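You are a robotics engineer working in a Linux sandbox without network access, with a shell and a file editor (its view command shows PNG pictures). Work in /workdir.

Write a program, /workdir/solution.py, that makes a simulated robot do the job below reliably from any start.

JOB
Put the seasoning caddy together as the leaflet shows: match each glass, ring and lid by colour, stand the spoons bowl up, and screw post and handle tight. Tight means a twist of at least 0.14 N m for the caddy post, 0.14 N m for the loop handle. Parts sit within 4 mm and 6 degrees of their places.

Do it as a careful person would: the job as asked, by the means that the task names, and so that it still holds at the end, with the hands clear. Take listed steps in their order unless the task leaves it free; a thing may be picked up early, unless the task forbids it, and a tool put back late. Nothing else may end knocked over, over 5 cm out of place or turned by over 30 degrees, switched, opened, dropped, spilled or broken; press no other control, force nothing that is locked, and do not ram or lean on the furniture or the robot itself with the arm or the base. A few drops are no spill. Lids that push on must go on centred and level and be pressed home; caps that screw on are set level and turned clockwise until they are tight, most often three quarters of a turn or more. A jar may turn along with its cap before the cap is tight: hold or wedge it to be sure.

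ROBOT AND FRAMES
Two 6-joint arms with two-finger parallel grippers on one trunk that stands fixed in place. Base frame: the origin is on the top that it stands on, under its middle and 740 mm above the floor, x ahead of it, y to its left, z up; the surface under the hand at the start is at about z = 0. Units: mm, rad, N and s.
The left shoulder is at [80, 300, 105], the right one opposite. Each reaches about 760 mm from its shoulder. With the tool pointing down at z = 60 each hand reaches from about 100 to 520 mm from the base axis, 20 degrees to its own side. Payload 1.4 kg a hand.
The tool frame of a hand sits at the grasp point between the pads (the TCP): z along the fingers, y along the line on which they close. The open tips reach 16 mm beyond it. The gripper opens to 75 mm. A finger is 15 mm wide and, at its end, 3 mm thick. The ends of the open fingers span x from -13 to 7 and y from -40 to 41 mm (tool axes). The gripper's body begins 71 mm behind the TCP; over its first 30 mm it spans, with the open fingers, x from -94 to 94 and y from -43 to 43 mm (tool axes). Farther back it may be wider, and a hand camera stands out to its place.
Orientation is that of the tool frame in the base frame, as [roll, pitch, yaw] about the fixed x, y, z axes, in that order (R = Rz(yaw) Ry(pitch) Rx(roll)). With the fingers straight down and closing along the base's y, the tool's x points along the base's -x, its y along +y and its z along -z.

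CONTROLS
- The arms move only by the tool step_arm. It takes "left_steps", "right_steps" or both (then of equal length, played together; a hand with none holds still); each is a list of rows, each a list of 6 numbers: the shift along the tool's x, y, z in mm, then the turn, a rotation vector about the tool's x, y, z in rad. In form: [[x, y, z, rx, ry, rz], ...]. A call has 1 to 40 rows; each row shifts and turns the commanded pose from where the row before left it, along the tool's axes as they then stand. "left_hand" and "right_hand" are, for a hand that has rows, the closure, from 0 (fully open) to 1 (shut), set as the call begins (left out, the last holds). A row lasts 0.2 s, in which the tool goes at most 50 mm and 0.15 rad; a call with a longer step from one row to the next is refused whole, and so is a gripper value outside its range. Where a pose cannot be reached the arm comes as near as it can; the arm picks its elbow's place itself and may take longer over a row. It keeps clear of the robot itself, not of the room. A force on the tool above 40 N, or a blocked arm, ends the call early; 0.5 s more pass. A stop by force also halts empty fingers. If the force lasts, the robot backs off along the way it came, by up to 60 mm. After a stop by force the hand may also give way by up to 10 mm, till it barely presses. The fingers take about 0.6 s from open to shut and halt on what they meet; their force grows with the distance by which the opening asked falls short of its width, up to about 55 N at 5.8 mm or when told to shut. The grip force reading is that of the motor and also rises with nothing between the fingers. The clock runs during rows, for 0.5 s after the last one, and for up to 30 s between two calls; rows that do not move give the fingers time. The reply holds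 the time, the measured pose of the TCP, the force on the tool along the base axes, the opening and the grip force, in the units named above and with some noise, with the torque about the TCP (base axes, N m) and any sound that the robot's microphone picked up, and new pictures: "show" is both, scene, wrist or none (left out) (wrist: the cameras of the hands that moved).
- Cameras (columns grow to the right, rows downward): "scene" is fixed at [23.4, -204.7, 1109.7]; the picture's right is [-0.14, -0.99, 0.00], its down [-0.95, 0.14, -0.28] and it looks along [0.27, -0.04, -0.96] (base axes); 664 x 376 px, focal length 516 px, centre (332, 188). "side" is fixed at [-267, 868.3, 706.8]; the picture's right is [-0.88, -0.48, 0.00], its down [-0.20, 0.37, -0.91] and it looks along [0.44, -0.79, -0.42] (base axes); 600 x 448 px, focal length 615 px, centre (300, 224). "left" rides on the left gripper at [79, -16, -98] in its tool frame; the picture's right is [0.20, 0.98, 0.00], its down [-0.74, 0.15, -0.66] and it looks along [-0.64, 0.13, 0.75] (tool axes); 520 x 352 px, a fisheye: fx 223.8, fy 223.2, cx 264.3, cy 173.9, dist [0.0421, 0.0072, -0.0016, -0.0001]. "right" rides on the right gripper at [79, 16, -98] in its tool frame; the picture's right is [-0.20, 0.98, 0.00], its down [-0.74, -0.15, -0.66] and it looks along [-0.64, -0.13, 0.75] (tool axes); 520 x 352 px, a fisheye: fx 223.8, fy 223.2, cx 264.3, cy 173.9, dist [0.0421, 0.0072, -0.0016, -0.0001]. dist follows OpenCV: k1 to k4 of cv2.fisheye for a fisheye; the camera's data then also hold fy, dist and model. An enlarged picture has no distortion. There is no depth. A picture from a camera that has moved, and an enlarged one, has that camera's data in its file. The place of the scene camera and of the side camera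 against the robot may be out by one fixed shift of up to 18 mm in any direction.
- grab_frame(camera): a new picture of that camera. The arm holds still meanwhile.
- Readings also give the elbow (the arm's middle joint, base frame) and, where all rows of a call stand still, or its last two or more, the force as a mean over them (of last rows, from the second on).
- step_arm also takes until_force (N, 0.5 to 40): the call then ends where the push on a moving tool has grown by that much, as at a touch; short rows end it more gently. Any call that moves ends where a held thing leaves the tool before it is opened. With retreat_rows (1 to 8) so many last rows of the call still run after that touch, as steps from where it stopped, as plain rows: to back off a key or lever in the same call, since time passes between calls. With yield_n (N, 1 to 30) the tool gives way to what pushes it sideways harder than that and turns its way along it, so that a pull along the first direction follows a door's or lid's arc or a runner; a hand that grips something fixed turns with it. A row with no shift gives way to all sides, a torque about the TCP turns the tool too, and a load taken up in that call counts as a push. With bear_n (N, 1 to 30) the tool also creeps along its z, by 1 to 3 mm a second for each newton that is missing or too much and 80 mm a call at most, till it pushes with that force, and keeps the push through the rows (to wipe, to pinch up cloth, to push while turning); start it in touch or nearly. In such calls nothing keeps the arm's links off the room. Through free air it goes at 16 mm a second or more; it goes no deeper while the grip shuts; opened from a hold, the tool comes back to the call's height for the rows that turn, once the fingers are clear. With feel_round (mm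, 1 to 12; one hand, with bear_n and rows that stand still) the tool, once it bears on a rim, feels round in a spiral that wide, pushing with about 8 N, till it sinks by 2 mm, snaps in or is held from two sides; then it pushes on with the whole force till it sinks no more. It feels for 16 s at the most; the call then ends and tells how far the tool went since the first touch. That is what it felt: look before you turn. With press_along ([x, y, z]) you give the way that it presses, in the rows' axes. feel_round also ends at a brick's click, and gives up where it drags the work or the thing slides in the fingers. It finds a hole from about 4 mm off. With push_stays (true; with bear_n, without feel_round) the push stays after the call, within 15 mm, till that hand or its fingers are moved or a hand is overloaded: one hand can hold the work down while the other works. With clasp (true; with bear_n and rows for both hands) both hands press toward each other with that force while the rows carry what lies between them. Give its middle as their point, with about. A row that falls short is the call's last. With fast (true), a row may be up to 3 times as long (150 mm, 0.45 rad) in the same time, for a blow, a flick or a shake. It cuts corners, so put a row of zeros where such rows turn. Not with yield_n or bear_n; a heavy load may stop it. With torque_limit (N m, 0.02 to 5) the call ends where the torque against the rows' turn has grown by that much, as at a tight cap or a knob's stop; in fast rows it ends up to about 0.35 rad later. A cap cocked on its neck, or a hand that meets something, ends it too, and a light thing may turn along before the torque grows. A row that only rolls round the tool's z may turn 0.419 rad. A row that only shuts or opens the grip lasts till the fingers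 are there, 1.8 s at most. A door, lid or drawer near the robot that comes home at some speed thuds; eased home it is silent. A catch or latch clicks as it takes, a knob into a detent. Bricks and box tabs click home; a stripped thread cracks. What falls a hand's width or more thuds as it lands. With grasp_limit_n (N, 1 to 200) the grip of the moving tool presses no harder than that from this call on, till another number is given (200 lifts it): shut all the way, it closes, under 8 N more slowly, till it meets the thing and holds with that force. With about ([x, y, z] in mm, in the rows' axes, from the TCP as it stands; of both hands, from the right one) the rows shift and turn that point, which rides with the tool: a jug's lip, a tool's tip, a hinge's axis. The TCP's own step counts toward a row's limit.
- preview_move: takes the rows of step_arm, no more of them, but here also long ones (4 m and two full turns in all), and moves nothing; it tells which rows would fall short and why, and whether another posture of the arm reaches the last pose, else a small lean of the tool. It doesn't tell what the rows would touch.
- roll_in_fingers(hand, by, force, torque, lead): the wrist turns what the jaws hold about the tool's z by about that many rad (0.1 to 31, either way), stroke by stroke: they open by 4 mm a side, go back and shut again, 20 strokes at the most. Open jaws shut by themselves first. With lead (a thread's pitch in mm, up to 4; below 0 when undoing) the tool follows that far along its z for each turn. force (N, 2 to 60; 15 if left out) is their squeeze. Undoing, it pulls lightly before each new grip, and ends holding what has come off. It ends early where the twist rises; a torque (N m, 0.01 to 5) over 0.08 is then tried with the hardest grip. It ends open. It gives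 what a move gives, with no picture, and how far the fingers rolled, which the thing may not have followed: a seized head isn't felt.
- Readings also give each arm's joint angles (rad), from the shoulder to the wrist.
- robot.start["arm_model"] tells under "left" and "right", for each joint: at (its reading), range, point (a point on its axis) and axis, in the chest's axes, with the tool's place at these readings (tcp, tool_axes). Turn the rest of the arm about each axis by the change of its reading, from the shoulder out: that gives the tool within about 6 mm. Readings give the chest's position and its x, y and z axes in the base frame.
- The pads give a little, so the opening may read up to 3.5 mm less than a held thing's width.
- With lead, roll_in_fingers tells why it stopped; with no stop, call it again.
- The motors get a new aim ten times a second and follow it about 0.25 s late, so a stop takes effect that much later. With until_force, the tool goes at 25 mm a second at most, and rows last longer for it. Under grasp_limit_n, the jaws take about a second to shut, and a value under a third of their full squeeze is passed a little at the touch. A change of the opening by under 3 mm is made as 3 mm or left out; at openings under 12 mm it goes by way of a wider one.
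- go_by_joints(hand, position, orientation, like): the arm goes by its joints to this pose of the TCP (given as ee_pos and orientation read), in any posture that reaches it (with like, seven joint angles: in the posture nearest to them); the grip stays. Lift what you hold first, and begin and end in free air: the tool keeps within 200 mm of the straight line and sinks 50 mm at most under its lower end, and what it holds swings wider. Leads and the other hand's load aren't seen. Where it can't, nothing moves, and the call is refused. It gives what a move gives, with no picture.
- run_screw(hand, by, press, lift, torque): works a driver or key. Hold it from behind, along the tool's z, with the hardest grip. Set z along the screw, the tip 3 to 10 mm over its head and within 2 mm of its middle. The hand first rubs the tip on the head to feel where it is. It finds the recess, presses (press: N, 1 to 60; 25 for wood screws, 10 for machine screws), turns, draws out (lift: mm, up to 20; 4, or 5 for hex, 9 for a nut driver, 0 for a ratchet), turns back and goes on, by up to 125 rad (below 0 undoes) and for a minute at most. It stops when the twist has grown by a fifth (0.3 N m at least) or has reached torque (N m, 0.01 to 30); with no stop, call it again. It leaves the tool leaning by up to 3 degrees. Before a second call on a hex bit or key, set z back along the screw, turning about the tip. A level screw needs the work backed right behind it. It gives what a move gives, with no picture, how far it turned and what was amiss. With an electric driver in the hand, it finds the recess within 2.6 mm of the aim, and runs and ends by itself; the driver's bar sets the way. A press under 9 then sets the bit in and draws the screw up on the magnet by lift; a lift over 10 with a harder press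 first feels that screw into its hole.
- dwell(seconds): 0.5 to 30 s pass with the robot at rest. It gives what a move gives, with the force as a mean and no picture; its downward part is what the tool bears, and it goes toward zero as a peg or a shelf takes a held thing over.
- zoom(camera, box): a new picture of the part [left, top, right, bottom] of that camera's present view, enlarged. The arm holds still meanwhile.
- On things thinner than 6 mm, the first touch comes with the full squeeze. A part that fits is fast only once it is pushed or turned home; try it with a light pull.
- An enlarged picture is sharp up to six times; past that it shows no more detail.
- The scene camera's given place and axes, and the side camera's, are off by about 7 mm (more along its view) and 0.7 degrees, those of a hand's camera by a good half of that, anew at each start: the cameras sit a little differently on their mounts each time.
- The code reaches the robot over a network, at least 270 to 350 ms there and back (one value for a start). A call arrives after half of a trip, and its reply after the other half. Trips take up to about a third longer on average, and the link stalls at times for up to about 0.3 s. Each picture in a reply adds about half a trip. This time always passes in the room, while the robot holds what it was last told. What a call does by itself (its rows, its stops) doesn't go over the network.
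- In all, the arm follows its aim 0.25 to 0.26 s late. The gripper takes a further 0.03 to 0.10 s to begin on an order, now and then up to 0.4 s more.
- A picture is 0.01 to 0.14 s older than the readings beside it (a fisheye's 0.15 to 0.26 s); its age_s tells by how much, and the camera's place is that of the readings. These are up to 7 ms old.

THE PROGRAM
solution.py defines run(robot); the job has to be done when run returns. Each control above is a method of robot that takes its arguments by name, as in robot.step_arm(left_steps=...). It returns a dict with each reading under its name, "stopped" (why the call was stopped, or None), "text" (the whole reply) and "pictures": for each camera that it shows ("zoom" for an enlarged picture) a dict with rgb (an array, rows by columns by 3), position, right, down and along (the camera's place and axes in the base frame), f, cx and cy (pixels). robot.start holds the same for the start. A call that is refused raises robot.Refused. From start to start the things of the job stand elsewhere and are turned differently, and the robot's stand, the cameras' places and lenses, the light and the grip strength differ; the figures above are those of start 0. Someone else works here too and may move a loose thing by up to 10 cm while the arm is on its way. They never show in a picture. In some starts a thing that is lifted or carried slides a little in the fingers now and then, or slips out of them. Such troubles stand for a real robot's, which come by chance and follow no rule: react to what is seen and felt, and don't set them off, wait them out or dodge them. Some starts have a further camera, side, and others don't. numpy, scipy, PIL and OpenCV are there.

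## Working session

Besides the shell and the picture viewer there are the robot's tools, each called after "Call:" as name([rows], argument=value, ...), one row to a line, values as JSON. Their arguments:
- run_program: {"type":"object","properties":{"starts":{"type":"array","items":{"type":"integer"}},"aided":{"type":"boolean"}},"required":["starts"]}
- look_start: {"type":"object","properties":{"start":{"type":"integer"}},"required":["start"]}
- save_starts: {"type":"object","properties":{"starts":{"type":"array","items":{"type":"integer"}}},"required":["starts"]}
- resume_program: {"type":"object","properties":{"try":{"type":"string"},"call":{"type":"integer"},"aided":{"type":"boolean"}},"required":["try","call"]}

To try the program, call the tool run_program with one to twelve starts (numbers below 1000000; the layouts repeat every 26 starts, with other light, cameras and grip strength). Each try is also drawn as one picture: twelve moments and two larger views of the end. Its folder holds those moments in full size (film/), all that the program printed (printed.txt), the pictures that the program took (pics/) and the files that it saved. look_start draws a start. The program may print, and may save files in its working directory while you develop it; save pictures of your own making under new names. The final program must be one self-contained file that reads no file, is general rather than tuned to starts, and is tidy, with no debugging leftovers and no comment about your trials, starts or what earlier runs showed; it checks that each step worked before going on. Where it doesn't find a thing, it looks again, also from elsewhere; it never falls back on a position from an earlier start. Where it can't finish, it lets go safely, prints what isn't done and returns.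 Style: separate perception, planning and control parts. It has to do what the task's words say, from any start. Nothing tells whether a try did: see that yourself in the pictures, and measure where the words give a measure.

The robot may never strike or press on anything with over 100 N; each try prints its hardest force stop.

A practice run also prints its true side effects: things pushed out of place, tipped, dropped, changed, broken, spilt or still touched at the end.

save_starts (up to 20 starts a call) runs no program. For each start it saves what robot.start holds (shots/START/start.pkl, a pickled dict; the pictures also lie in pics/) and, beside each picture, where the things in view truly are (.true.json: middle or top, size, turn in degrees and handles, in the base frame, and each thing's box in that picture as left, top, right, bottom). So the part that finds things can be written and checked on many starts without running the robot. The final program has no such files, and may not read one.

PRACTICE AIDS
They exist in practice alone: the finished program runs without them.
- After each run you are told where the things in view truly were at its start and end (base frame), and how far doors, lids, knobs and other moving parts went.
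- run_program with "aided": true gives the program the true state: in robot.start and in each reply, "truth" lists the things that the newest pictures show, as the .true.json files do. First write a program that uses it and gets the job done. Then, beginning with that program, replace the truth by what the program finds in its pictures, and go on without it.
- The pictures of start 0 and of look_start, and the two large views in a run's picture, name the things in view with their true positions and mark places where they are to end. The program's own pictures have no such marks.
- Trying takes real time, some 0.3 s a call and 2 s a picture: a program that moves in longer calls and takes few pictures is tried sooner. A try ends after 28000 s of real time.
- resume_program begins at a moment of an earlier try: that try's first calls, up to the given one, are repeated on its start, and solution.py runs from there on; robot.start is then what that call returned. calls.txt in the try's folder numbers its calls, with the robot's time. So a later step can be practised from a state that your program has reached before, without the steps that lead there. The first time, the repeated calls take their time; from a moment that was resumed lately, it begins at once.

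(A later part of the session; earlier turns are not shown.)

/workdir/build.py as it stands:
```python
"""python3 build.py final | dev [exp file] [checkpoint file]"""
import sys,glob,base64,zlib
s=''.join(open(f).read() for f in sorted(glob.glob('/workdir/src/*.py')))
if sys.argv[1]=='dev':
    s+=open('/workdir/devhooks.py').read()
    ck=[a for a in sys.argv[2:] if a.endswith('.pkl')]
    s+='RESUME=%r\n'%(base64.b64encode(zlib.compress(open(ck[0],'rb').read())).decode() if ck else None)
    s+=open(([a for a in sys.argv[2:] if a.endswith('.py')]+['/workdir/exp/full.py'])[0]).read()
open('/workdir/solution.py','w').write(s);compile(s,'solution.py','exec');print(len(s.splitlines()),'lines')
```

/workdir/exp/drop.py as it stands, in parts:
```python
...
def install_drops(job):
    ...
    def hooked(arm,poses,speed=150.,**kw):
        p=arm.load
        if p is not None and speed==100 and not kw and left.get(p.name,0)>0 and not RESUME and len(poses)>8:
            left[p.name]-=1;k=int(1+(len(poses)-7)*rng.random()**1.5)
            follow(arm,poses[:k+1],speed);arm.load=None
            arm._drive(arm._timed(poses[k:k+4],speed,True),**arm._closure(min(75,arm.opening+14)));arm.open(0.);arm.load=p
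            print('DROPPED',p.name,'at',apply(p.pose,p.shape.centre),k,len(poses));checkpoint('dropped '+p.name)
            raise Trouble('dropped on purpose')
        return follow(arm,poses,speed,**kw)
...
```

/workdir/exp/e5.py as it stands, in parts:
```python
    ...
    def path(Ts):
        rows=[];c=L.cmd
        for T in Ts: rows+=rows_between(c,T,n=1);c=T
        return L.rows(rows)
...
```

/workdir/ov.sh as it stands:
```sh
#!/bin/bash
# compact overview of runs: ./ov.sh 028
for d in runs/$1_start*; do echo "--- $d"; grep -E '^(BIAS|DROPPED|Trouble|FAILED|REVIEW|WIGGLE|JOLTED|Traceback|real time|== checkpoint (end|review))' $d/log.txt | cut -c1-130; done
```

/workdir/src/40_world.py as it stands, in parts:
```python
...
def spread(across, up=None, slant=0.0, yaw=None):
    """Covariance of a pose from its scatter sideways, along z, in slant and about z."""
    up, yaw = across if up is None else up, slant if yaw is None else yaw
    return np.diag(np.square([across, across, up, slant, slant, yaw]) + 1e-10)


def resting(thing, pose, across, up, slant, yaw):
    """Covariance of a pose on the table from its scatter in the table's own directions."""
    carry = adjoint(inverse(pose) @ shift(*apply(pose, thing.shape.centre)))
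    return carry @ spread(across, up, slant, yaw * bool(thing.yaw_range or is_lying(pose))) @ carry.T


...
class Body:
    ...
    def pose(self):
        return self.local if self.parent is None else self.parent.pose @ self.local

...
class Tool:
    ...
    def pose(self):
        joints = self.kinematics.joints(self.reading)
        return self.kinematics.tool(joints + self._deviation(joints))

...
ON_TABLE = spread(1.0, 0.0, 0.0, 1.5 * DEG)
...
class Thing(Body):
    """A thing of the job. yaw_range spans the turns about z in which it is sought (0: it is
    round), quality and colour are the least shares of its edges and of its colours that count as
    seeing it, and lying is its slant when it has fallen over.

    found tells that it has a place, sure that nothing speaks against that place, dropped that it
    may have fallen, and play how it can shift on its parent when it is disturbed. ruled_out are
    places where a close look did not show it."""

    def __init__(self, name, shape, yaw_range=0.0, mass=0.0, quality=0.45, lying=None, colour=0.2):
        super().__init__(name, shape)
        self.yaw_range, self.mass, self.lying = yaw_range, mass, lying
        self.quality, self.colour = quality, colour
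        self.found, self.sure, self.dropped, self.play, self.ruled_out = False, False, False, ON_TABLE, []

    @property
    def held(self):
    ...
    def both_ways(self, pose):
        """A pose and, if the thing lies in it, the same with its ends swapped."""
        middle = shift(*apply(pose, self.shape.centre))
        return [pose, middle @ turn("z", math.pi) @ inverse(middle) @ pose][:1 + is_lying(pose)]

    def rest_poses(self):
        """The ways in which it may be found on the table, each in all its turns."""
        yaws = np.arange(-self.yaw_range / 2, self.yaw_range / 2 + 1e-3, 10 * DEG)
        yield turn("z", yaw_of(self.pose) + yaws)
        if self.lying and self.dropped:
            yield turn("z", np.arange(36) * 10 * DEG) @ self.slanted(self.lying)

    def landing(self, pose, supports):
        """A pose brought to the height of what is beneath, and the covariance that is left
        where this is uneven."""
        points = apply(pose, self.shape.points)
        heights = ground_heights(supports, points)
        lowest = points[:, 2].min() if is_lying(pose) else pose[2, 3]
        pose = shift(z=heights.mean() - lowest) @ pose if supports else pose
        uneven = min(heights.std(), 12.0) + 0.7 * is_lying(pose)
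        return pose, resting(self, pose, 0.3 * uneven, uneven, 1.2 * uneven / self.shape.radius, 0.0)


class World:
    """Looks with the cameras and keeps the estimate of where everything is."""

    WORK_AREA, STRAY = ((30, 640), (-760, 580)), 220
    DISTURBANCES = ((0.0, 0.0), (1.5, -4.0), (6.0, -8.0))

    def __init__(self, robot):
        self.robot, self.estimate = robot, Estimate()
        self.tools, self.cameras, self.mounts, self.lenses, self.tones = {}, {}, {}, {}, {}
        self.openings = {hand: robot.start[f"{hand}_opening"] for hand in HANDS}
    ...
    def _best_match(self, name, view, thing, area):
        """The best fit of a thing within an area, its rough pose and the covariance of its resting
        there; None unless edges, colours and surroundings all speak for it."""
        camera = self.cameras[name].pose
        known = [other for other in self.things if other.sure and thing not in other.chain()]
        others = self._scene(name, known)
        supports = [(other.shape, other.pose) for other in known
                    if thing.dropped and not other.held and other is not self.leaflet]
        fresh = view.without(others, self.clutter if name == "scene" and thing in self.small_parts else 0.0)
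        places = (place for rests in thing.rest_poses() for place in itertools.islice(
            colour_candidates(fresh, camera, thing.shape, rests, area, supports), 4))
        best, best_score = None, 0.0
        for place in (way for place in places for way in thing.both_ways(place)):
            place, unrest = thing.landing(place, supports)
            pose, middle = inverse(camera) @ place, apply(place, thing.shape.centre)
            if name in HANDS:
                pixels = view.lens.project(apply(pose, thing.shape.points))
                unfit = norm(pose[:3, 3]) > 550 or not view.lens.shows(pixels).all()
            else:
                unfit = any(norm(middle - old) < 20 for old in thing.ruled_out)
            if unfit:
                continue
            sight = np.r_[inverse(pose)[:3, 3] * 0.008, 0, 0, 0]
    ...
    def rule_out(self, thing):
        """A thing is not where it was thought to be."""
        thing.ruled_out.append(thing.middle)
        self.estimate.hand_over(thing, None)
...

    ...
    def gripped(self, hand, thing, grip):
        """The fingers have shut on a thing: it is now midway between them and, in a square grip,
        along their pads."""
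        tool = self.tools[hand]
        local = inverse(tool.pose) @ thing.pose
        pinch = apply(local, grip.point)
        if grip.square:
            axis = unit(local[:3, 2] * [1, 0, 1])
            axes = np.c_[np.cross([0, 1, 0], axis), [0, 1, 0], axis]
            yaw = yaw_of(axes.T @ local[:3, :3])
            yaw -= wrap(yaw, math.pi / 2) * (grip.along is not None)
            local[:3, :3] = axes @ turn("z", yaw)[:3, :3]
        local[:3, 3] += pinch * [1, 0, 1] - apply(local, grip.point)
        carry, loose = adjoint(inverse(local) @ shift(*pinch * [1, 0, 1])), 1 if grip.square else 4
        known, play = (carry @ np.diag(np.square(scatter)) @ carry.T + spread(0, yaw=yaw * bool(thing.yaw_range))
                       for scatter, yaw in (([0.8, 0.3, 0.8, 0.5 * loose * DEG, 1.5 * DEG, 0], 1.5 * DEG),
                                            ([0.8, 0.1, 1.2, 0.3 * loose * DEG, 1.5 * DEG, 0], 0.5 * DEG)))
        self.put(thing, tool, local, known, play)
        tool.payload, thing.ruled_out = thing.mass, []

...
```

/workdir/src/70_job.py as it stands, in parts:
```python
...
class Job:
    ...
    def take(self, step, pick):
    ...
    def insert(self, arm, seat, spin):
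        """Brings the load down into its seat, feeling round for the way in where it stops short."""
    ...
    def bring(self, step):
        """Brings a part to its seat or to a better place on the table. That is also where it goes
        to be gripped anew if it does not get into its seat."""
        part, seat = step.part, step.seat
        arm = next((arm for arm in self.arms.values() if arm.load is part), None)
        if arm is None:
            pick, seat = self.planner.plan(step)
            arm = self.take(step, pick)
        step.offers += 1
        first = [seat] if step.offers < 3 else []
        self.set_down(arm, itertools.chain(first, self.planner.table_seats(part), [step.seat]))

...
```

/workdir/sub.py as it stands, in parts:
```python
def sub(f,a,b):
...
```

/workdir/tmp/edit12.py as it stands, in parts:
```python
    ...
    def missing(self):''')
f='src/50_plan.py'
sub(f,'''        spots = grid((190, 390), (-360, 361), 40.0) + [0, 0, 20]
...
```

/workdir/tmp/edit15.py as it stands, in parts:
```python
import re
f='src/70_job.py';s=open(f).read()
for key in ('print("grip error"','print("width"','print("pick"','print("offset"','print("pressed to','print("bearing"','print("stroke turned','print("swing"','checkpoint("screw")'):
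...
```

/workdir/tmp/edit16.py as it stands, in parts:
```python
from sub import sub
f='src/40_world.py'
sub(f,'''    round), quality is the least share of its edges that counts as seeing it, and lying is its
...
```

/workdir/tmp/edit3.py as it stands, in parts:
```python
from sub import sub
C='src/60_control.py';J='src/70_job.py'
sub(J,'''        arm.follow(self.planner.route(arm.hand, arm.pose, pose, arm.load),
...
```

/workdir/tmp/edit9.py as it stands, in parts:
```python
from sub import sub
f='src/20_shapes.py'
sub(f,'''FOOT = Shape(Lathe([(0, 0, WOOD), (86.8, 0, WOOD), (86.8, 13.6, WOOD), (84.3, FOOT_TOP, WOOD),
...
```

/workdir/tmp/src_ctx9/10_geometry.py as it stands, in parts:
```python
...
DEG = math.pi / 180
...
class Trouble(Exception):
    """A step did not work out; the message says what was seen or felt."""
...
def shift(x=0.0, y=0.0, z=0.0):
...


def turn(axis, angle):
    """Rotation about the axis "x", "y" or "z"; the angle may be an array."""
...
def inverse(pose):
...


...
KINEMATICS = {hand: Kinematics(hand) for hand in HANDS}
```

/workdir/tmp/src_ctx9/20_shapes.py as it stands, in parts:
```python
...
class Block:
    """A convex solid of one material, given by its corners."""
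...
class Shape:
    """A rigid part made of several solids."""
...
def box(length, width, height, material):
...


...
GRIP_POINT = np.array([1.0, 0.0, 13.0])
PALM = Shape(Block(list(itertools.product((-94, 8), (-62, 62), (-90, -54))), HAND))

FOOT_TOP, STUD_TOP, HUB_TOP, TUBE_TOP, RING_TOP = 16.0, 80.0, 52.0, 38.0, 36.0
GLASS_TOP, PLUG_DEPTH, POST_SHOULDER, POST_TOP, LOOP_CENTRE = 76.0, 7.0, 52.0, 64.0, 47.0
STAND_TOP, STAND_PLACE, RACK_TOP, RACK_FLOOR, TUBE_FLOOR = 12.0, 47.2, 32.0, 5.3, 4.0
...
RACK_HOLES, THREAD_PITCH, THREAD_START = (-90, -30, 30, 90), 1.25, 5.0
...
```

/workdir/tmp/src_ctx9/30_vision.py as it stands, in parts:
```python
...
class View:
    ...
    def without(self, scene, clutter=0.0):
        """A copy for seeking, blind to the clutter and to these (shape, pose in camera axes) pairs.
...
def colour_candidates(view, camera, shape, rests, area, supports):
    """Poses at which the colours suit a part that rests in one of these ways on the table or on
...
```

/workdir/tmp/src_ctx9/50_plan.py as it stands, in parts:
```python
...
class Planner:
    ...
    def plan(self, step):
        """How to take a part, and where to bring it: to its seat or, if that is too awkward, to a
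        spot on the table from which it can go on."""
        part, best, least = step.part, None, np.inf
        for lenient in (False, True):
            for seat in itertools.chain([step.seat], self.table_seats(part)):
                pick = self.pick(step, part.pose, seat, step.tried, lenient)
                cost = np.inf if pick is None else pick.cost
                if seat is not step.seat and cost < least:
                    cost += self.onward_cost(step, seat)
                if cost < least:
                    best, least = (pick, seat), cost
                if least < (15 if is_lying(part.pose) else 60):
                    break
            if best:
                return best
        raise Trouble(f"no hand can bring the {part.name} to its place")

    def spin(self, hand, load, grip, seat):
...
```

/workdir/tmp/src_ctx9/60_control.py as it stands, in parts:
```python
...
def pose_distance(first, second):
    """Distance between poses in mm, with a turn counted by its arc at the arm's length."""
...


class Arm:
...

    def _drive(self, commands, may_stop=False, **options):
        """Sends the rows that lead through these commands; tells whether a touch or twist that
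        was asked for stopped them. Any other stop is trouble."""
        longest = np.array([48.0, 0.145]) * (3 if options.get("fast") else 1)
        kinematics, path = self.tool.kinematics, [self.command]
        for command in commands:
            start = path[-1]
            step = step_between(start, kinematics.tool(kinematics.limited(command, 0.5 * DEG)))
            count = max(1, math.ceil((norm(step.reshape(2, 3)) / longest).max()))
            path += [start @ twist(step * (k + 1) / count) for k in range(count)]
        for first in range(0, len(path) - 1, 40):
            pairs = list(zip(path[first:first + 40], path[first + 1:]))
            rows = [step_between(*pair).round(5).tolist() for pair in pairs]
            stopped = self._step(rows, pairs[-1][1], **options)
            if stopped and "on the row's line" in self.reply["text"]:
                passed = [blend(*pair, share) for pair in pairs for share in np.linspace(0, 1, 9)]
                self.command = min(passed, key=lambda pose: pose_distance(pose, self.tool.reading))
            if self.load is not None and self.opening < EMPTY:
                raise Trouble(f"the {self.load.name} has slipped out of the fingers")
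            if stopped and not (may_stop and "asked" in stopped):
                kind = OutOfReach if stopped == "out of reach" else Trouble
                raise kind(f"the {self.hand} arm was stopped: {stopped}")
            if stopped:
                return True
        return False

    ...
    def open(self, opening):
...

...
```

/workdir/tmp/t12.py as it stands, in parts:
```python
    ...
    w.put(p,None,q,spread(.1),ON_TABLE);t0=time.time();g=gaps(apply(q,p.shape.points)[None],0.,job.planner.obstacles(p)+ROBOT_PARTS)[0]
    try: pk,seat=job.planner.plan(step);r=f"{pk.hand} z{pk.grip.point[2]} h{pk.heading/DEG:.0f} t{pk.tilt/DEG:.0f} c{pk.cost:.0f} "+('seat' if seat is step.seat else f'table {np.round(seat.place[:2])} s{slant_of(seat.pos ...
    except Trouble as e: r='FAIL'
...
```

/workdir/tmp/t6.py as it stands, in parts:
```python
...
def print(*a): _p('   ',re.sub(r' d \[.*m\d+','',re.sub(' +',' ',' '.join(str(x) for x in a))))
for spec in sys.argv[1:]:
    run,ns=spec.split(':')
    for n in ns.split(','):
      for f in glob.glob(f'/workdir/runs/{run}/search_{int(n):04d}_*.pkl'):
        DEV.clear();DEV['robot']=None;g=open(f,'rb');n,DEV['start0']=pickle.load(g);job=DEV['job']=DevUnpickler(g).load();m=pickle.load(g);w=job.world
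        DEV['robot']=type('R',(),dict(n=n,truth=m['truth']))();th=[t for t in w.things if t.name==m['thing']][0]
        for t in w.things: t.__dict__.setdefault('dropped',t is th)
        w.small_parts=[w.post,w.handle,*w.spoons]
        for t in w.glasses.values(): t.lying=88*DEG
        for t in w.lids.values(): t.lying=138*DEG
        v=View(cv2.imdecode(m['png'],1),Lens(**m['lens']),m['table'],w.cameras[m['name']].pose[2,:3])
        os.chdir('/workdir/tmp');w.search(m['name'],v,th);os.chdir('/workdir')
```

View /workdir/tmp/m.png

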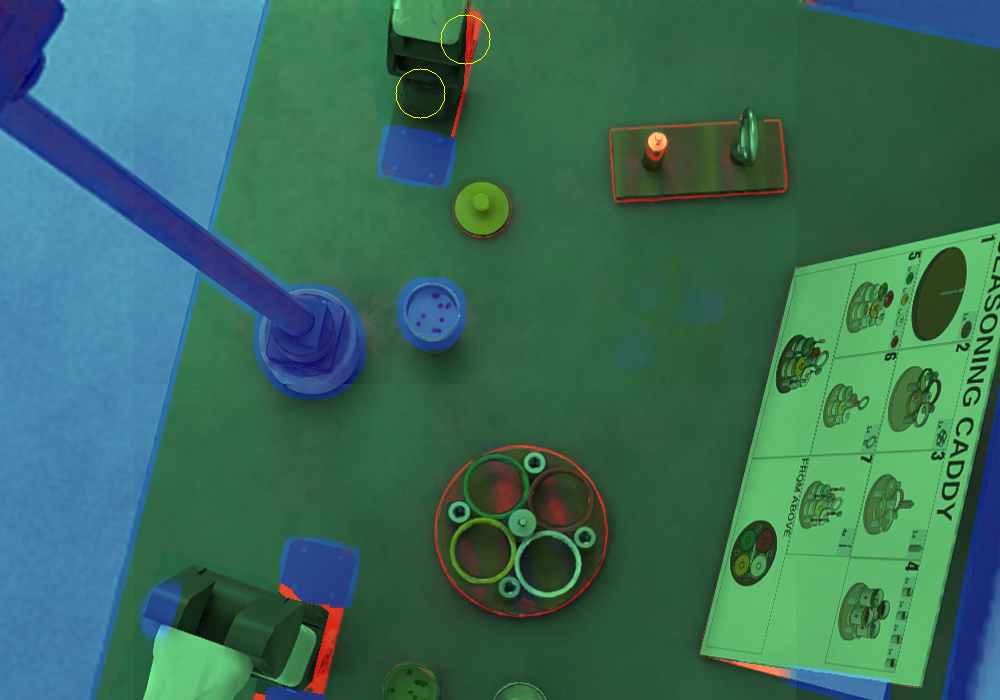

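```bash
cd /workdir; cat > tmp/edit17.py <<'EOF'
from sub import sub
f='src/20_shapes.py'
sub(f,'''PALM = Shape(Block(list(itertools.product((-94, 8), (-62, 62), (-90, -54))), HAND))
''','''PALM = Shape(Block(list(itertools.product((-94, 8), (-62, 62), (-90, -54))), HAND))
BASE_PLATE = Shape(box(78, 230, 2, HAND))
''')
f='src/40_world.py'
sub(f,'''    may have fallen, and play how it can shift on its parent when it is disturbed. ruled_out are
    places where a close look did not show it."""
''','''    may have fallen, and play how it can shift on its parent when it is disturbed. ruled_out are
    places where a close look did not show it, and home is its holder and its pose on that."""
''')
sub(f,'''        self.found, self.sure, self.dropped, self.play, self.ruled_out = False, False, False, ON_TABLE, []
''','''        self.found = self.sure = self.dropped = False
        self.play, self.ruled_out, self.home = ON_TABLE, [], None
''')
sub(f,'''        return pose, resting(self, pose, 0.3 * uneven, uneven, 1.2 * uneven / self.shape.radius, 0.0)
''','''        return pose, resting(self, pose, 0.3 * uneven, uneven, 1.2 * uneven / self.shape.radius, 0.0)

    def candidates(self, view, camera, area, supports):
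        """Poses worth trying, each with the covariance of its resting there: back on its holder,
        and wherever within an area the colours suit it."""
        if self.home:
            holder, local = self.home
            yield holder.pose @ local, spread(0.5, 0.5, 2.5 * DEG, 10 * DEG * bool(self.yaw_range))
        for rests in self.rest_poses():
            for place in itertools.islice(colour_candidates(view, camera, self.shape, rests, area, supports), 4):
                yield from (self.landing(way, supports) for way in self.both_ways(place))
''')
sub(f,'''        fresh = view.without(others, self.clutter if name == "scene" and thing in self.small_parts else 0.0)
        places = (place for rests in thing.rest_poses() for place in itertools.islice(
            colour_candidates(fresh, camera, thing.shape, rests, area, supports), 4))
        best, best_score = None, 0.0
        for place in (way for place in places for way in thing.both_ways(place)):
            place, unrest = thing.landing(place, supports)
''','''        plates = [(BASE_PLATE, inverse(camera) @ shift(*arm.base[:2])) for arm in KINEMATICS.values()]
        fresh = view.without(others + plates * thing.dropped,
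                             self.clutter if name == "scene" and thing in self.small_parts else 0.0)
        best, best_score = None, 0.0
        for place, unrest in thing.candidates(fresh, camera, area, supports):
''')
sub(f,'''        tool = self.tools[hand]
        local = inverse(tool.pose) @ thing.pose
        pinch =''','''        if thing.parent in (self.rack, self.stand):
            thing.home = thing.parent, thing.local
        tool = self.tools[hand]
        local = inverse(tool.pose) @ thing.pose
        pinch =''')
f='src/60_control.py'
sub(f,'''    def _drive(self, commands, may_stop=False, **options):
        """Sends the rows that lead through these commands; tells whether a touch or twist that
        was asked for stopped them. Any other stop is trouble."""''','''    def _drive(self, commands, may_stop=False, persist=True, **options):
        """Sends the rows that lead through these commands; tells whether a touch or twist that
        was asked for stopped them. From a joint's limit it goes on once; any other stop is trouble."""''')
sub(f,'''            if stopped and not (may_stop and "asked" in stopped):
''','''            if stopped == "out of reach" and persist:
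                reached = np.argmin([pose_distance(pose, self.command) for pose, _ in pairs])
                return self._drive(path[first + reached + 1:], may_stop, False, **options)
            if stopped and not (may_stop and "asked" in stopped):
''')
f='src/50_plan.py'
sub(f,'''        """How to take a part, and where to bring it: to its seat or, if that is too awkward, to a
        spot on the table from which it can go on."""''','''        """How to take a part, and where to bring it: to its seat or, if that is too awkward, to a
        spot on the table from which it can go on. None if there is no way."""''')
sub(f,'''            if best:
                return best
        raise Trouble(f"no hand can bring the {part.name} to its place")
''','''            if best:
                break
        return best
''')
f='src/70_job.py'
sub(f,'''            pick, seat = self.planner.plan(step)
            arm = self.take(step, pick)
''','''            if not (plan := self.planner.plan(step)):
                self.world.rule_out(part)
                raise Trouble(f"no hand can take the {part.name} where it seems to be")
            pick, seat = plan
            arm = self.take(step, pick)
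''')
f='tmp/t6.py'
sub(f,'''        w.small_parts=''','''        for t in w.things: t.__dict__.setdefault('colour',.45 if 'lid' in t.name else .2);t.__dict__.setdefault('home',None)
        if th.home is None:
            if th in w.spoons: th.home=w.rack,shift(RACK_HOLES[w.spoons.index(th)],0,RACK_FLOOR)@turn('z',math.pi/2)
            if th is w.post: th.home=w.stand,shift(-math.copysign(STAND_PLACE,w.stand.pose[0,0]),0,STAND_TOP)
        w.small_parts=''')
EOF
python3 -c "import sys;sys.path.insert(0,'/workdir');exec(open('tmp/edit17.py').read())"; cat tmp/ck.py; python3 tmp/t6.py 029_start27:150,615,618 029_start32:675,678,682,787,790,111 029_start35:59 | cut -c1-400 | sed 's/ c \[\([^ ]*\)[^]]*\] a \[\([^ ]*\)[^]]*\]/ c0 \1 a0 \2/'
```

```text
import os;os.environ['OMP_NUM_THREADS']=os.environ['OPENBLAS_NUM_THREADS']='1'
exec(open('dev.py').read())
_p=print
exec(open('devhooks.py').read());print=_p
def loadck(f):
    DEV.clear();DEV['robot']=None;g=open(f,'rb');n,DEV['start0']=pickle.load(g);DEV['job']=DevUnpickler(g).load();return DEV['job']
     [150] search scene yellow glass: NO q 0.39 0.21 0.38 0.15 0.39 0.09 0.07 0.37 c0 0.12 a0 0.59 slant 0.0 T[121 46 38] y-123 t0 err[15.7 3. 0. ]
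     [150] search scene post: ok q 0.88 0.85 0.47 0.00 0.41 0.29 0.44 0.46 0.78 0.40 0.52 0.39 0.45 0.20 0.26 0.26 0.39 0.46 0.29 0.28 c0 0.54 a0 0.75 slant 1.0 T[305 271 44] y-73 t0 err[12.9 7.5 -0. ]
     [615] search scene spoon 4: NO q 0.79 0.80 0.28 0.54 0.38 0.03 0.00 0.04 0.05 0.03 0.61 0.59 0.10 0.29 0.28 0.79 0.24 0.21 0.56 0.33 0.16 0.12 0.15 0.09 0.00 0.08 0.24 0.12 c [0.47 0.43 0.22 0.15 0.25 0.04 0.04 0.17 0.04 0.03 0.32 0.18 0.06 0.47 0. 0.18 0.29 0.53 0.38 0.31 0.25 0.06 0.46 0. 0.47 0.31] a [0. 0. 0.9 0.93 0.83 0.92 0.95 0.88 0.85 0.95 0. 0.92 0.87 0. 0. 0.15 0. 0.57 0.55 0.47 0.
     [618] search right spoon 4: ok q 0.66 0.55 0.67 0.45 0.43 0.43 0.35 0.35 0.35 0.35 0.41 0.43 0.09 0.02 0.37 0.33 0.43 0.43 c0 0.65 a0 0.78 slant 1.4 T[ 466 -517 90] y-85 t0 err[ 42.4 -7.7 -27.2]
     [675] search scene spoon 3: ok q 0.83 0.23 0.33 0.64 0.29 0.00 0.07 0.35 0.47 0.14 0.00 0.00 0.00 0.00 c0 0.38 a0 0. slant 0.0 T[ 443 -417 63] y-45 t4 err[-21.5 -3.9 26.2]
     [678] search right spoon 3: ok q 0.70 0.00 0.00 0.01 0.00 0.08 0.01 0.06 c0 0.51 a0 0.96 slant 3.7 T[ 443 -417 63] y-45 t4 err[-15.1 -4. -0.7]
     [682] search right spoon 3: ok q 0.60 0.57 0.00 0.11 0.00 0.03 0.09 0.00 0.25 0.00 0.25 0.14 0.33 0.39 c0 0.66 a0 0.55 slant 2.5 T[ 443 -417 63] y-45 t4 err[-12.6 -6.1 -0.6]
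     [787] search scene spoon 3: ok q 0.89 0.24 0.29 0.60 0.27 0.05 0.07 0.00 0.00 0.00 0.00 0.25 0.15 c0 0.38 a0 0. slant 0.0 T[ 443 -417 63] y-45 t4 err[-22.1 -3.6 26. ]
     [790] search right spoon 3: ok q 0.75 0.02 0.02 0.00 0.03 0.01 0.07 0.00 0.01 c0 0.46 a0 0.94 slant 3.8 T[ 443 -417 63] y-45 t4 err[-17.6 -8. -0.9]
     [111] search scene post: ok q 0.32 0.37 0.37 0.25 0.25 0.58 0.58 0.60 0.58 0.44 0.58 0.43 0.48 0.29 0.29 0.36 0.56 0.32 0.23 0.57 0.58 c0 0.01 a0 0.7 slant 89.8 T[364 258 11] y114 t90 err[-0.1 -5.9 -1.5]
     [59] search scene post: ok q 0.16 0.33 0.22 0.39 0.34 0.44 0.60 0.72 0.72 0.62 0.73 0.50 0.54 0.29 0.31 0.55 0.62 0.31 0.33 0.35 0.42 c0 0.01 a0 0.83 slant 89.8 T[110 242 11] y-162 t90 err[-11.1 0.5 -1.4]
```

```bash
cd /workdir; sed -i 's/rng.random()\*\*1.5/rng.random()**2/' exp/drop.py; sed -i 's/pk,seat=job.planner.plan(step);/pk,seat=job.planner.plan(step) or (_ for _ in ()).throw(Trouble());/' tmp/t12.py; python3 build.py dev exp/drop.py; timeout 500 python3 tmp/mock.py "[0,3,7]" "[0]" 2>&1 | tail -5 | cut -c1-200
```

```text
2709 lines
0 0 OK t1019 rf:r25 g9 | p:l40 g17 | gg:r15 g16 | rg:r10 g15 | yg:r20 g14 | wg:r30 g12 | yl:r15 g12 | gl:r15 g12 | rl:r20 g11 | wl:r15 g12 | lh:l50 g24 | s4:r45 g5 | s3:r40 g4 | s2:r25 g4 | s1:r25 g5 
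3 0 OK t1022 rf:l20 g9 | p:l20 g18 | gg:l30 g14 | rg:r35 g14 | wg:r20 g13 | yg:l25 g10 | gl:l35 g11 | rl:r25 g11 | wl:r20 g11 | yl:l15 g12 | lh:l30 g25 | s4:r35 g4 | s3:r35 g4 | s2:r30 g5 | s1:r25 g4 
7 0 OK t1022 rf:l20 g9 | p:l20 g18 | gg:l30 g16 | rg:r35 g15 | wg:r20 g15 | yg:l30 g12 | gl:l40 g10 | rl:r25 g11 | wl:r20 g11 | yl:l15 g12 | lh:l30 g25 | s4:r35 g4 | s3:r35 g4 | s2:r30 g5 | s1:r25 g5 
```

Call:
run_program(starts=[28,30,33,36], aided=true)

```text
start 28: the program ran to its end; ended at 1755 s after 766 calls; force stops 0; side effects: none; picture: runs/030_start28/film.png
truly, at the start (base frame, mm): caddy foot middle [345.0, 16.0, 40.0], turned -105.0 degrees; chilli flakes glass middle [475.0, -143.0, 38.0], turned -95.0 degrees; red lid middle [461.0, -223.0, 15.0], turned -84.0 degrees; seasoning spoon middle [311.0, -325.0, 63.0], turned -87.0 degrees; sugar glass middle [356.0, -158.0, 38.0], turned -91.0 degrees; white lid middle [337.0, -235.0, 15.0], turned -85.0 degrees; seasoning spoon middle [371.0, -322.0, 63.0], turned -87.0 degrees; fish sauce glass middle [174.0, 260.0, 38.0], turned -69.0 degrees; yellow lid middle [150.0, 360.0, 15.0], turned -103.0 degrees; seasoning spoon middle [431.0, -319.0, 63.0], turned -87.0 degrees; vinegar glass middle [147.0, -105.0, 38.0], turned -124.0 degrees; green lid middle [226.0, -273.0, 15.0], turned -58.0 degrees; seasoning spoon middle [491.0, -316.0, 63.0], turned -87.0 degrees; ring frame middle [364.0, 227.0, 26.0], turned -91.0 degrees; caddy post middle [271.0, 461.0, 44.0], turned -50.0 degrees; loop handle middle [344.0, 522.0, 51.0], turned -50.0 degrees
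truly, at the end (base frame, mm): caddy foot middle [345.0, 16.0, 40.0], turned -105.0 degrees; chilli flakes glass middle [382.0, 45.0, 54.0], turned -70.0 degrees; red lid middle [382.0, 46.0, 100.0], turned 2.0 degrees; seasoning spoon middle [339.0, -48.0, 78.0], turned -123.0 degrees; sugar glass middle [377.0, -19.0, 54.0], turned 98.0 degrees; white lid middle [376.0, -20.0, 100.0], turned -54.0 degrees; seasoning spoon middle [282.0, 23.0, 78.0], turned 73.0 degrees; fish sauce glass middle [311.0, -13.0, 54.0], turned 59.0 degrees; yellow lid middle [311.0, -13.0, 100.0], turned 97.0 degrees; seasoning spoon middle [353.0, 79.0, 78.0], turned 5.0 degrees; vinegar glass middle [317.0, 52.0, 54.0], turned 128.0 degrees; green lid middle [316.0, 53.0, 100.0], turned -40.0 degrees; seasoning spoon middle [372.0, 119.0, 4.0], turned 67.0 degrees; ring frame middle [346.0, 16.0, 42.0], turned -97.0 degrees; caddy post middle [345.0, 16.0, 105.0], turned -129.0 degrees; loop handle middle [345.0, 16.0, 169.0], turned -135.0 degrees

start 30: the program ran to its end; ended at 2135 s after 946 calls; force stops 0; side effects: caddy spoon1 is still touched; picture: runs/030_start30/film.png
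truly, at the start (base frame, mm): caddy foot middle [348.0, -126.0, 40.0], turned -78.0 degrees; chilli flakes glass middle [468.0, -279.0, 38.0], turned -78.0 degrees; red lid middle [477.0, -364.0, 15.0], turned -88.0 degrees; seasoning spoon middle [191.0, -547.0, 63.0], turned -69.0 degrees; sugar glass middle [348.0, -281.0, 38.0], turned -81.0 degrees; white lid middle [384.0, -397.0, 15.0], turned -95.0 degrees; seasoning spoon middle [247.0, -525.0, 63.0], turned -69.0 degrees; fish sauce glass middle [148.0, 48.0, 38.0], turned -52.0 degrees; yellow lid middle [237.0, 217.0, 15.0], turned -99.0 degrees; seasoning spoon middle [303.0, -503.0, 63.0], turned -69.0 degrees; vinegar glass middle [235.0, -288.0, 38.0], turned -76.0 degrees; green lid middle [253.0, -386.0, 15.0], turned -104.0 degrees; seasoning spoon middle [359.0, -482.0, 63.0], turned -69.0 degrees; ring frame middle [401.0, 85.0, 26.0], turned -95.0 degrees; caddy post middle [354.0, 328.0, 44.0], turned -112.0 degrees; loop handle middle [442.0, 292.0, 51.0], turned -112.0 degrees
truly, at the end (base frame, mm): caddy foot middle [348.0, -125.0, 40.0], turned -78.0 degrees; chilli flakes glass middle [384.0, -96.0, 54.0], turned 36.0 degrees; red lid middle [384.0, -96.0, 100.0], turned -44.0 degrees; seasoning spoon middle [358.0, -61.0, 78.0], turned -3.0 degrees; sugar glass middle [376.0, -162.0, 54.0], turned -160.0 degrees; white lid middle [377.0, -162.0, 100.0], turned -56.0 degrees; seasoning spoon middle [344.0, -202.0, 167.0], turned 68.0 degrees; fish sauce glass middle [311.0, -154.0, 54.0], turned 63.0 degrees; yellow lid middle [310.0, -153.0, 100.0], turned 165.0 degrees; seasoning spoon middle [293.0, -423.0, 4.0], turned -97.0 degrees; vinegar glass middle [318.0, -88.0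, 54.0], turned -50.0 degrees; green lid middle [318.0, -88.0, 100.0], turned -94.0 degrees; seasoning spoon middle [410.0, -136.0, 78.0], turned 57.0 degrees; ring frame middle [347.0, -125.0, 42.0], turned -100.0 degrees; caddy post middle [348.0, -125.0, 105.0], turned -135.0 degrees; loop handle middle [348.0, -125.0, 169.0], turned -147.0 degrees

start 33: the program ran to its end; ended at 1350 s after 585 calls; force stops 0; side effects: none; picture: runs/030_start33/film.png
truly, at the start (base frame, mm): caddy foot middle [385.0, 10.0, 40.0], turned -66.0 degrees; chilli flakes glass middle [433.0, -193.0, 38.0], turned -116.0 degrees; red lid middle [532.0, -281.0, 15.0], turned -86.0 degrees; seasoning spoon middle [257.0, -428.0, 63.0], turned -72.0 degrees; sugar glass middle [298.0, -191.0, 38.0], turned -74.0 degrees; white lid middle [406.0, -279.0, 15.0], turned -90.0 degrees; seasoning spoon middle [314.0, -409.0, 63.0], turned -72.0 degrees; fish sauce glass middle [155.0, 82.0, 38.0], turned -117.0 degrees; yellow lid middle [194.0, 294.0, 15.0], turned -70.0 degrees; seasoning spoon middle [371.0, -390.0, 63.0], turned -72.0 degrees; vinegar glass middle [191.0, -160.0, 38.0], turned -119.0 degrees; green lid middle [180.0, -273.0, 15.0], turned -83.0 degrees; seasoning spoon middle [428.0, -371.0, 63.0], turned -72.0 degrees; ring frame middle [399.0, 240.0, 26.0], turned -87.0 degrees; caddy post middle [373.0, 395.0, 44.0], turned -89.0 degrees; loop handle middle [468.0, 397.0, 51.0], turned -89.0 degrees
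truly, at the end (base frame, mm): caddy foot middle [385.0, 10.0, 40.0], turned -66.0 degrees; chilli flakes glass middle [417.0, 46.0, 54.0], turned -86.0 degrees; red lid middle [417.0, 46.0, 100.0], turned -45.0 degrees; seasoning spoon middle [320.0, 7.0, 78.0], turned 25.0 degrees; sugar glass middle [418.0, -20.0, 54.0], turned -4.0 degrees; white lid middle [418.0, -19.0, 100.0], turned -94.0 degrees; seasoning spoon middle [387.0, -54.0, 78.0], turned 1.0 degrees; fish sauce glass middle [353.0, -25.0, 54.0], turned -25.0 degrees; yellow lid middle [353.0, -26.0, 100.0], turned -57.0 degrees; seasoning spoon middle [381.0, 74.0, 78.0], turned 2.0 degrees; vinegar glass middle [348.0, 42.0, 54.0], turned -89.0 degrees; green lid middle [349.0, 42.0, 100.0], turned -48.0 degrees; seasoning spoon middle [448.0, 13.0, 78.0], turned 92.0 degrees; ring frame middle [384.0, 10.0, 42.0], turned -87.0 degrees; caddy post middle [385.0, 10.0, 105.0], turned -97.0 degrees; loop handle middle [385.0, 10.0, 169.0], turned 141.0 degrees

start 36: the program ran to its end; ended at 2433 s after 941 calls; force stops 0; side effects: none; picture: runs/030_start36/film.png
truly, at the start (base frame, mm): caddy foot middle [330.0, 25.0, 40.0], turned -77.0 degrees; chilli flakes glass middle [419.0, -206.0, 38.0], turned -117.0 degrees; red lid middle [510.0, -310.0, 15.0], turned -109.0 degrees; seasoning spoon middle [251.0, -422.0, 63.0], turned -79.0 degrees; sugar glass middle [325.0, -143.0, 38.0], turned -122.0 degrees; white lid middle [373.0, -291.0, 15.0], turned -82.0 degrees; seasoning spoon middle [310.0, -411.0, 63.0], turned -79.0 degrees; fish sauce glass middle [253.0, 193.0, 38.0], turned -89.0 degrees; yellow lid middle [234.0, 321.0, 15.0], turned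 -65.0 degrees; seasoning spoon middle [369.0, -400.0, 63.0], turned -79.0 degrees; vinegar glass middle [136.0, -111.0, 38.0], turned -100.0 degrees; green lid middle [153.0, -204.0, 15.0], turned -85.0 degrees; seasoning spoon middle [428.0, -389.0, 63.0], turned -79.0 degrees; ring frame middle [376.0, 244.0, 26.0], turned -92.0 degrees; caddy post middle [177.0, 430.0, 44.0], turned -90.0 degrees; loop handle middle [272.0, 429.0, 51.0], turned -90.0 degrees
truly, at the end (base frame, mm): caddy foot middle [330.0, 25.0, 40.0], turned -77.0 degrees; chilli flakes glass middle [369.0, 53.0, 54.0], turned 67.0 degrees; red lid middle [368.0, 53.0, 100.0], turned -10.0 degrees; seasoning spoon middle [267.0, 31.0, 78.0], turned 84.0 degrees; sugar glass middle [360.0, -11.0, 54.0], turned -54.0 degrees; white lid middle [360.0, -10.0, 100.0], turned -80.0 degrees; seasoning spoon middle [295.0, -426.0, 36.0], turned 70.0 degrees; fish sauce glass middle [294.0, -4.0, 54.0], turned -115.0 degrees; yellow lid middle [294.0, -5.0, 100.0], turned -81.0 degrees; seasoning spoon middle [394.0, 17.0, 78.0], turned 60.0 degrees; vinegar glass middle [301.0, 60.0, 54.0], turned 128.0 degrees; green lid middle [302.0, 60.0, 100.0], turned -87.0 degrees; seasoning spoon middle [293.0, -366.0, 4.0], turned 95.0 degrees; ring frame middle [330.0, 24.0, 42.0], turned -97.0 degrees; caddy post middle [330.0, 25.0, 105.0], turned -147.0 degrees; loop handle middle [330.0, 25.0, 169.0], turned 39.0 degrees
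```

```bash
cd /workdir && ./ov.sh 030 2>&1 | cut -c1-200 | head -120
```

```text
--- runs/030_start28
DROPPED ring frame at [371.68 226.14 106.03] 1 27
Trouble: dropped on purpose.
DROPPED green glass at [139.51  71.07  88.78] 15 49
Trouble: dropped on purpose.
DROPPED white glass at [325.29 -93.53 119.89] 20 32
Trouble: dropped on purpose.
DROPPED yellow glass at [166.24 187.94  87.86] 2 63
Trouble: dropped on purpose.
DROPPED red lid at [ 463.68 -228.82  111.72] 2 40
Trouble: dropped on purpose.
DROPPED green lid at [ 265.72 -213.02  156.21] 20 66
Trouble: dropped on purpose.
JOLTED spoon 4
JOLTED spoon 4
JOLTED spoon 4
JOLTED spoon 4
JOLTED spoon 4
Trouble: the spoon 4 does not go into its place.
JOLTED spoon 4
Trouble: the spoon 4 is not seen where it should be.
JOLTED spoon 2
Trouble: the spoon 2 cannot be held upright over its place.
Trouble: there is no place for the spoon 2.
Trouble: there is no place for the spoon 2.
Trouble: there is no place for the spoon 2.
Trouble: there is no place for the spoon 2.
Trouble: there is no place for the spoon 2.
Trouble: there is no place for the spoon 2.
FAILED the spoon 2 could not be fitted
Trouble: there is no place for the spoon 2.
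Trouble: there is no place for the spoon 2.
Trouble: there is no place for the spoon 2.
JOLTED spoon 2
JOLTED spoon 2
DROPPED spoon 1 at [ 321.61 -320.39  125.15] 2 59
Trouble: dropped on purpose.
== checkpoint end at call 766, clock 1754.5, real 2572
real time 2572
--- runs/030_start30
DROPPED post at [403.48 254.06 146.49] 14 62
Trouble: dropped on purpose.
DROPPED yellow glass at [138.85 -67.95  80.83] 8 45
Trouble: dropped on purpose.
DROPPED red glass at [ 463.39 -232.01  119.16] 7 29
Trouble: dropped on purpose.
WIGGLE 2.5
DROPPED white glass at [ 339.03 -281.4   103.91] 1 24
Trouble: dropped on purpose.
DROPPED yellow lid at [151.34 -68.32 139.85] 23 66
Trouble: dropped on purpose.
Trouble: the white lid is not seen where it should be.
DROPPED white lid at [ 428.5  -238.12  127.1 ] 33 49
Trouble: dropped on purpose.
DROPPED green lid at [ 255.37 -387.88  112.39] 2 61
Trouble: dropped on purpose.
DROPPED spoon 4 at [ 431.73 -351.87  126.39] 23 59
Trouble: dropped on purpose.
JOLTED spoon 4
JOLTED spoon 4
DROPPED spoon 3 at [ 382.57 -463.14  294.44] 20 85
Trouble: dropped on purpose.
DROPPED spoon 1 at [ 196.17 -547.8   193.25] 4 90
Trouble: dropped on purpose.
DROPPED spoon 2 at [ 287.55 -489.59  124.29] 7 54
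Trouble: dropped on purpose.
JOLTED spoon 2
JOLTED spoon 2
JOLTED spoon 2
JOLTED spoon 2
JOLTED spoon 2
Trouble: the spoon 2 does not go into its place.
JOLTED spoon 2
JOLTED spoon 2
JOLTED spoon 2
JOLTED spoon 2
JOLTED spoon 2
Trouble: the spoon 2 does not go into its place.
JOLTED spoon 2
JOLTED spoon 2
Trouble: the spoon 2 cannot be held upright over its place.
Trouble: there is no place for the spoon 2.
Trouble: there is no place for the spoon 2.
Trouble: there is no place for the spoon 2.
FAILED the spoon 2 could not be fitted
Trouble: there is no place for the spoon 2.
Trouble: there is no place for the spoon 2.
Trouble: there is no place for the spoon 2.
Trouble: there is no place for the spoon 2.
Trouble: there is no place for the spoon 2.
Trouble: there is no place for the spoon 2.
Trouble: there is no place for the spoon 2.
Trouble: there is no place for the spoon 2.
Trouble: there is no place for the spoon 2.
Trouble: there is no place for the spoon 2.
FAILED the spoon 2 could not be fitted
Trouble: there is no place for the spoon 2.
Trouble: there is no place for the spoon 2.
Trouble: there is no place for the spoon 2.
Trouble: there is no place for the spoon 2.
Trouble: there is no place for the spoon 2.
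Trouble: there is no place for the spoon 2.
== checkpoint end at call 946, clock 2135.3, real 3340
real time 3340
--- runs/030_start33
DROPPED ring frame at [416.97 197.34 145.14] 8 29
Trouble: dropped on purpose.
DROPPED post at [383.98 393.57 126.84] 1 54
Trouble: dropped on purpose.
DROPPED yellow glass at [149.09  21.64  82.49] 3 37
Trouble: dropped on purpose.
DROPPED white lid at [ 440.58 -172.65  135.98] 18 37
Trouble: dropped on purpose.
DROPPED loop handle at [303.26 330.33  98.13] 14 66
Trouble: dropped on purpose.
JOLTED spoon 2
JOLTED spoon 2
== checkpoint review at call 576, clock 1327.0, real 1976
== checkpoint end at call 585, clock 1350.3, real 1998
real time 1998
```

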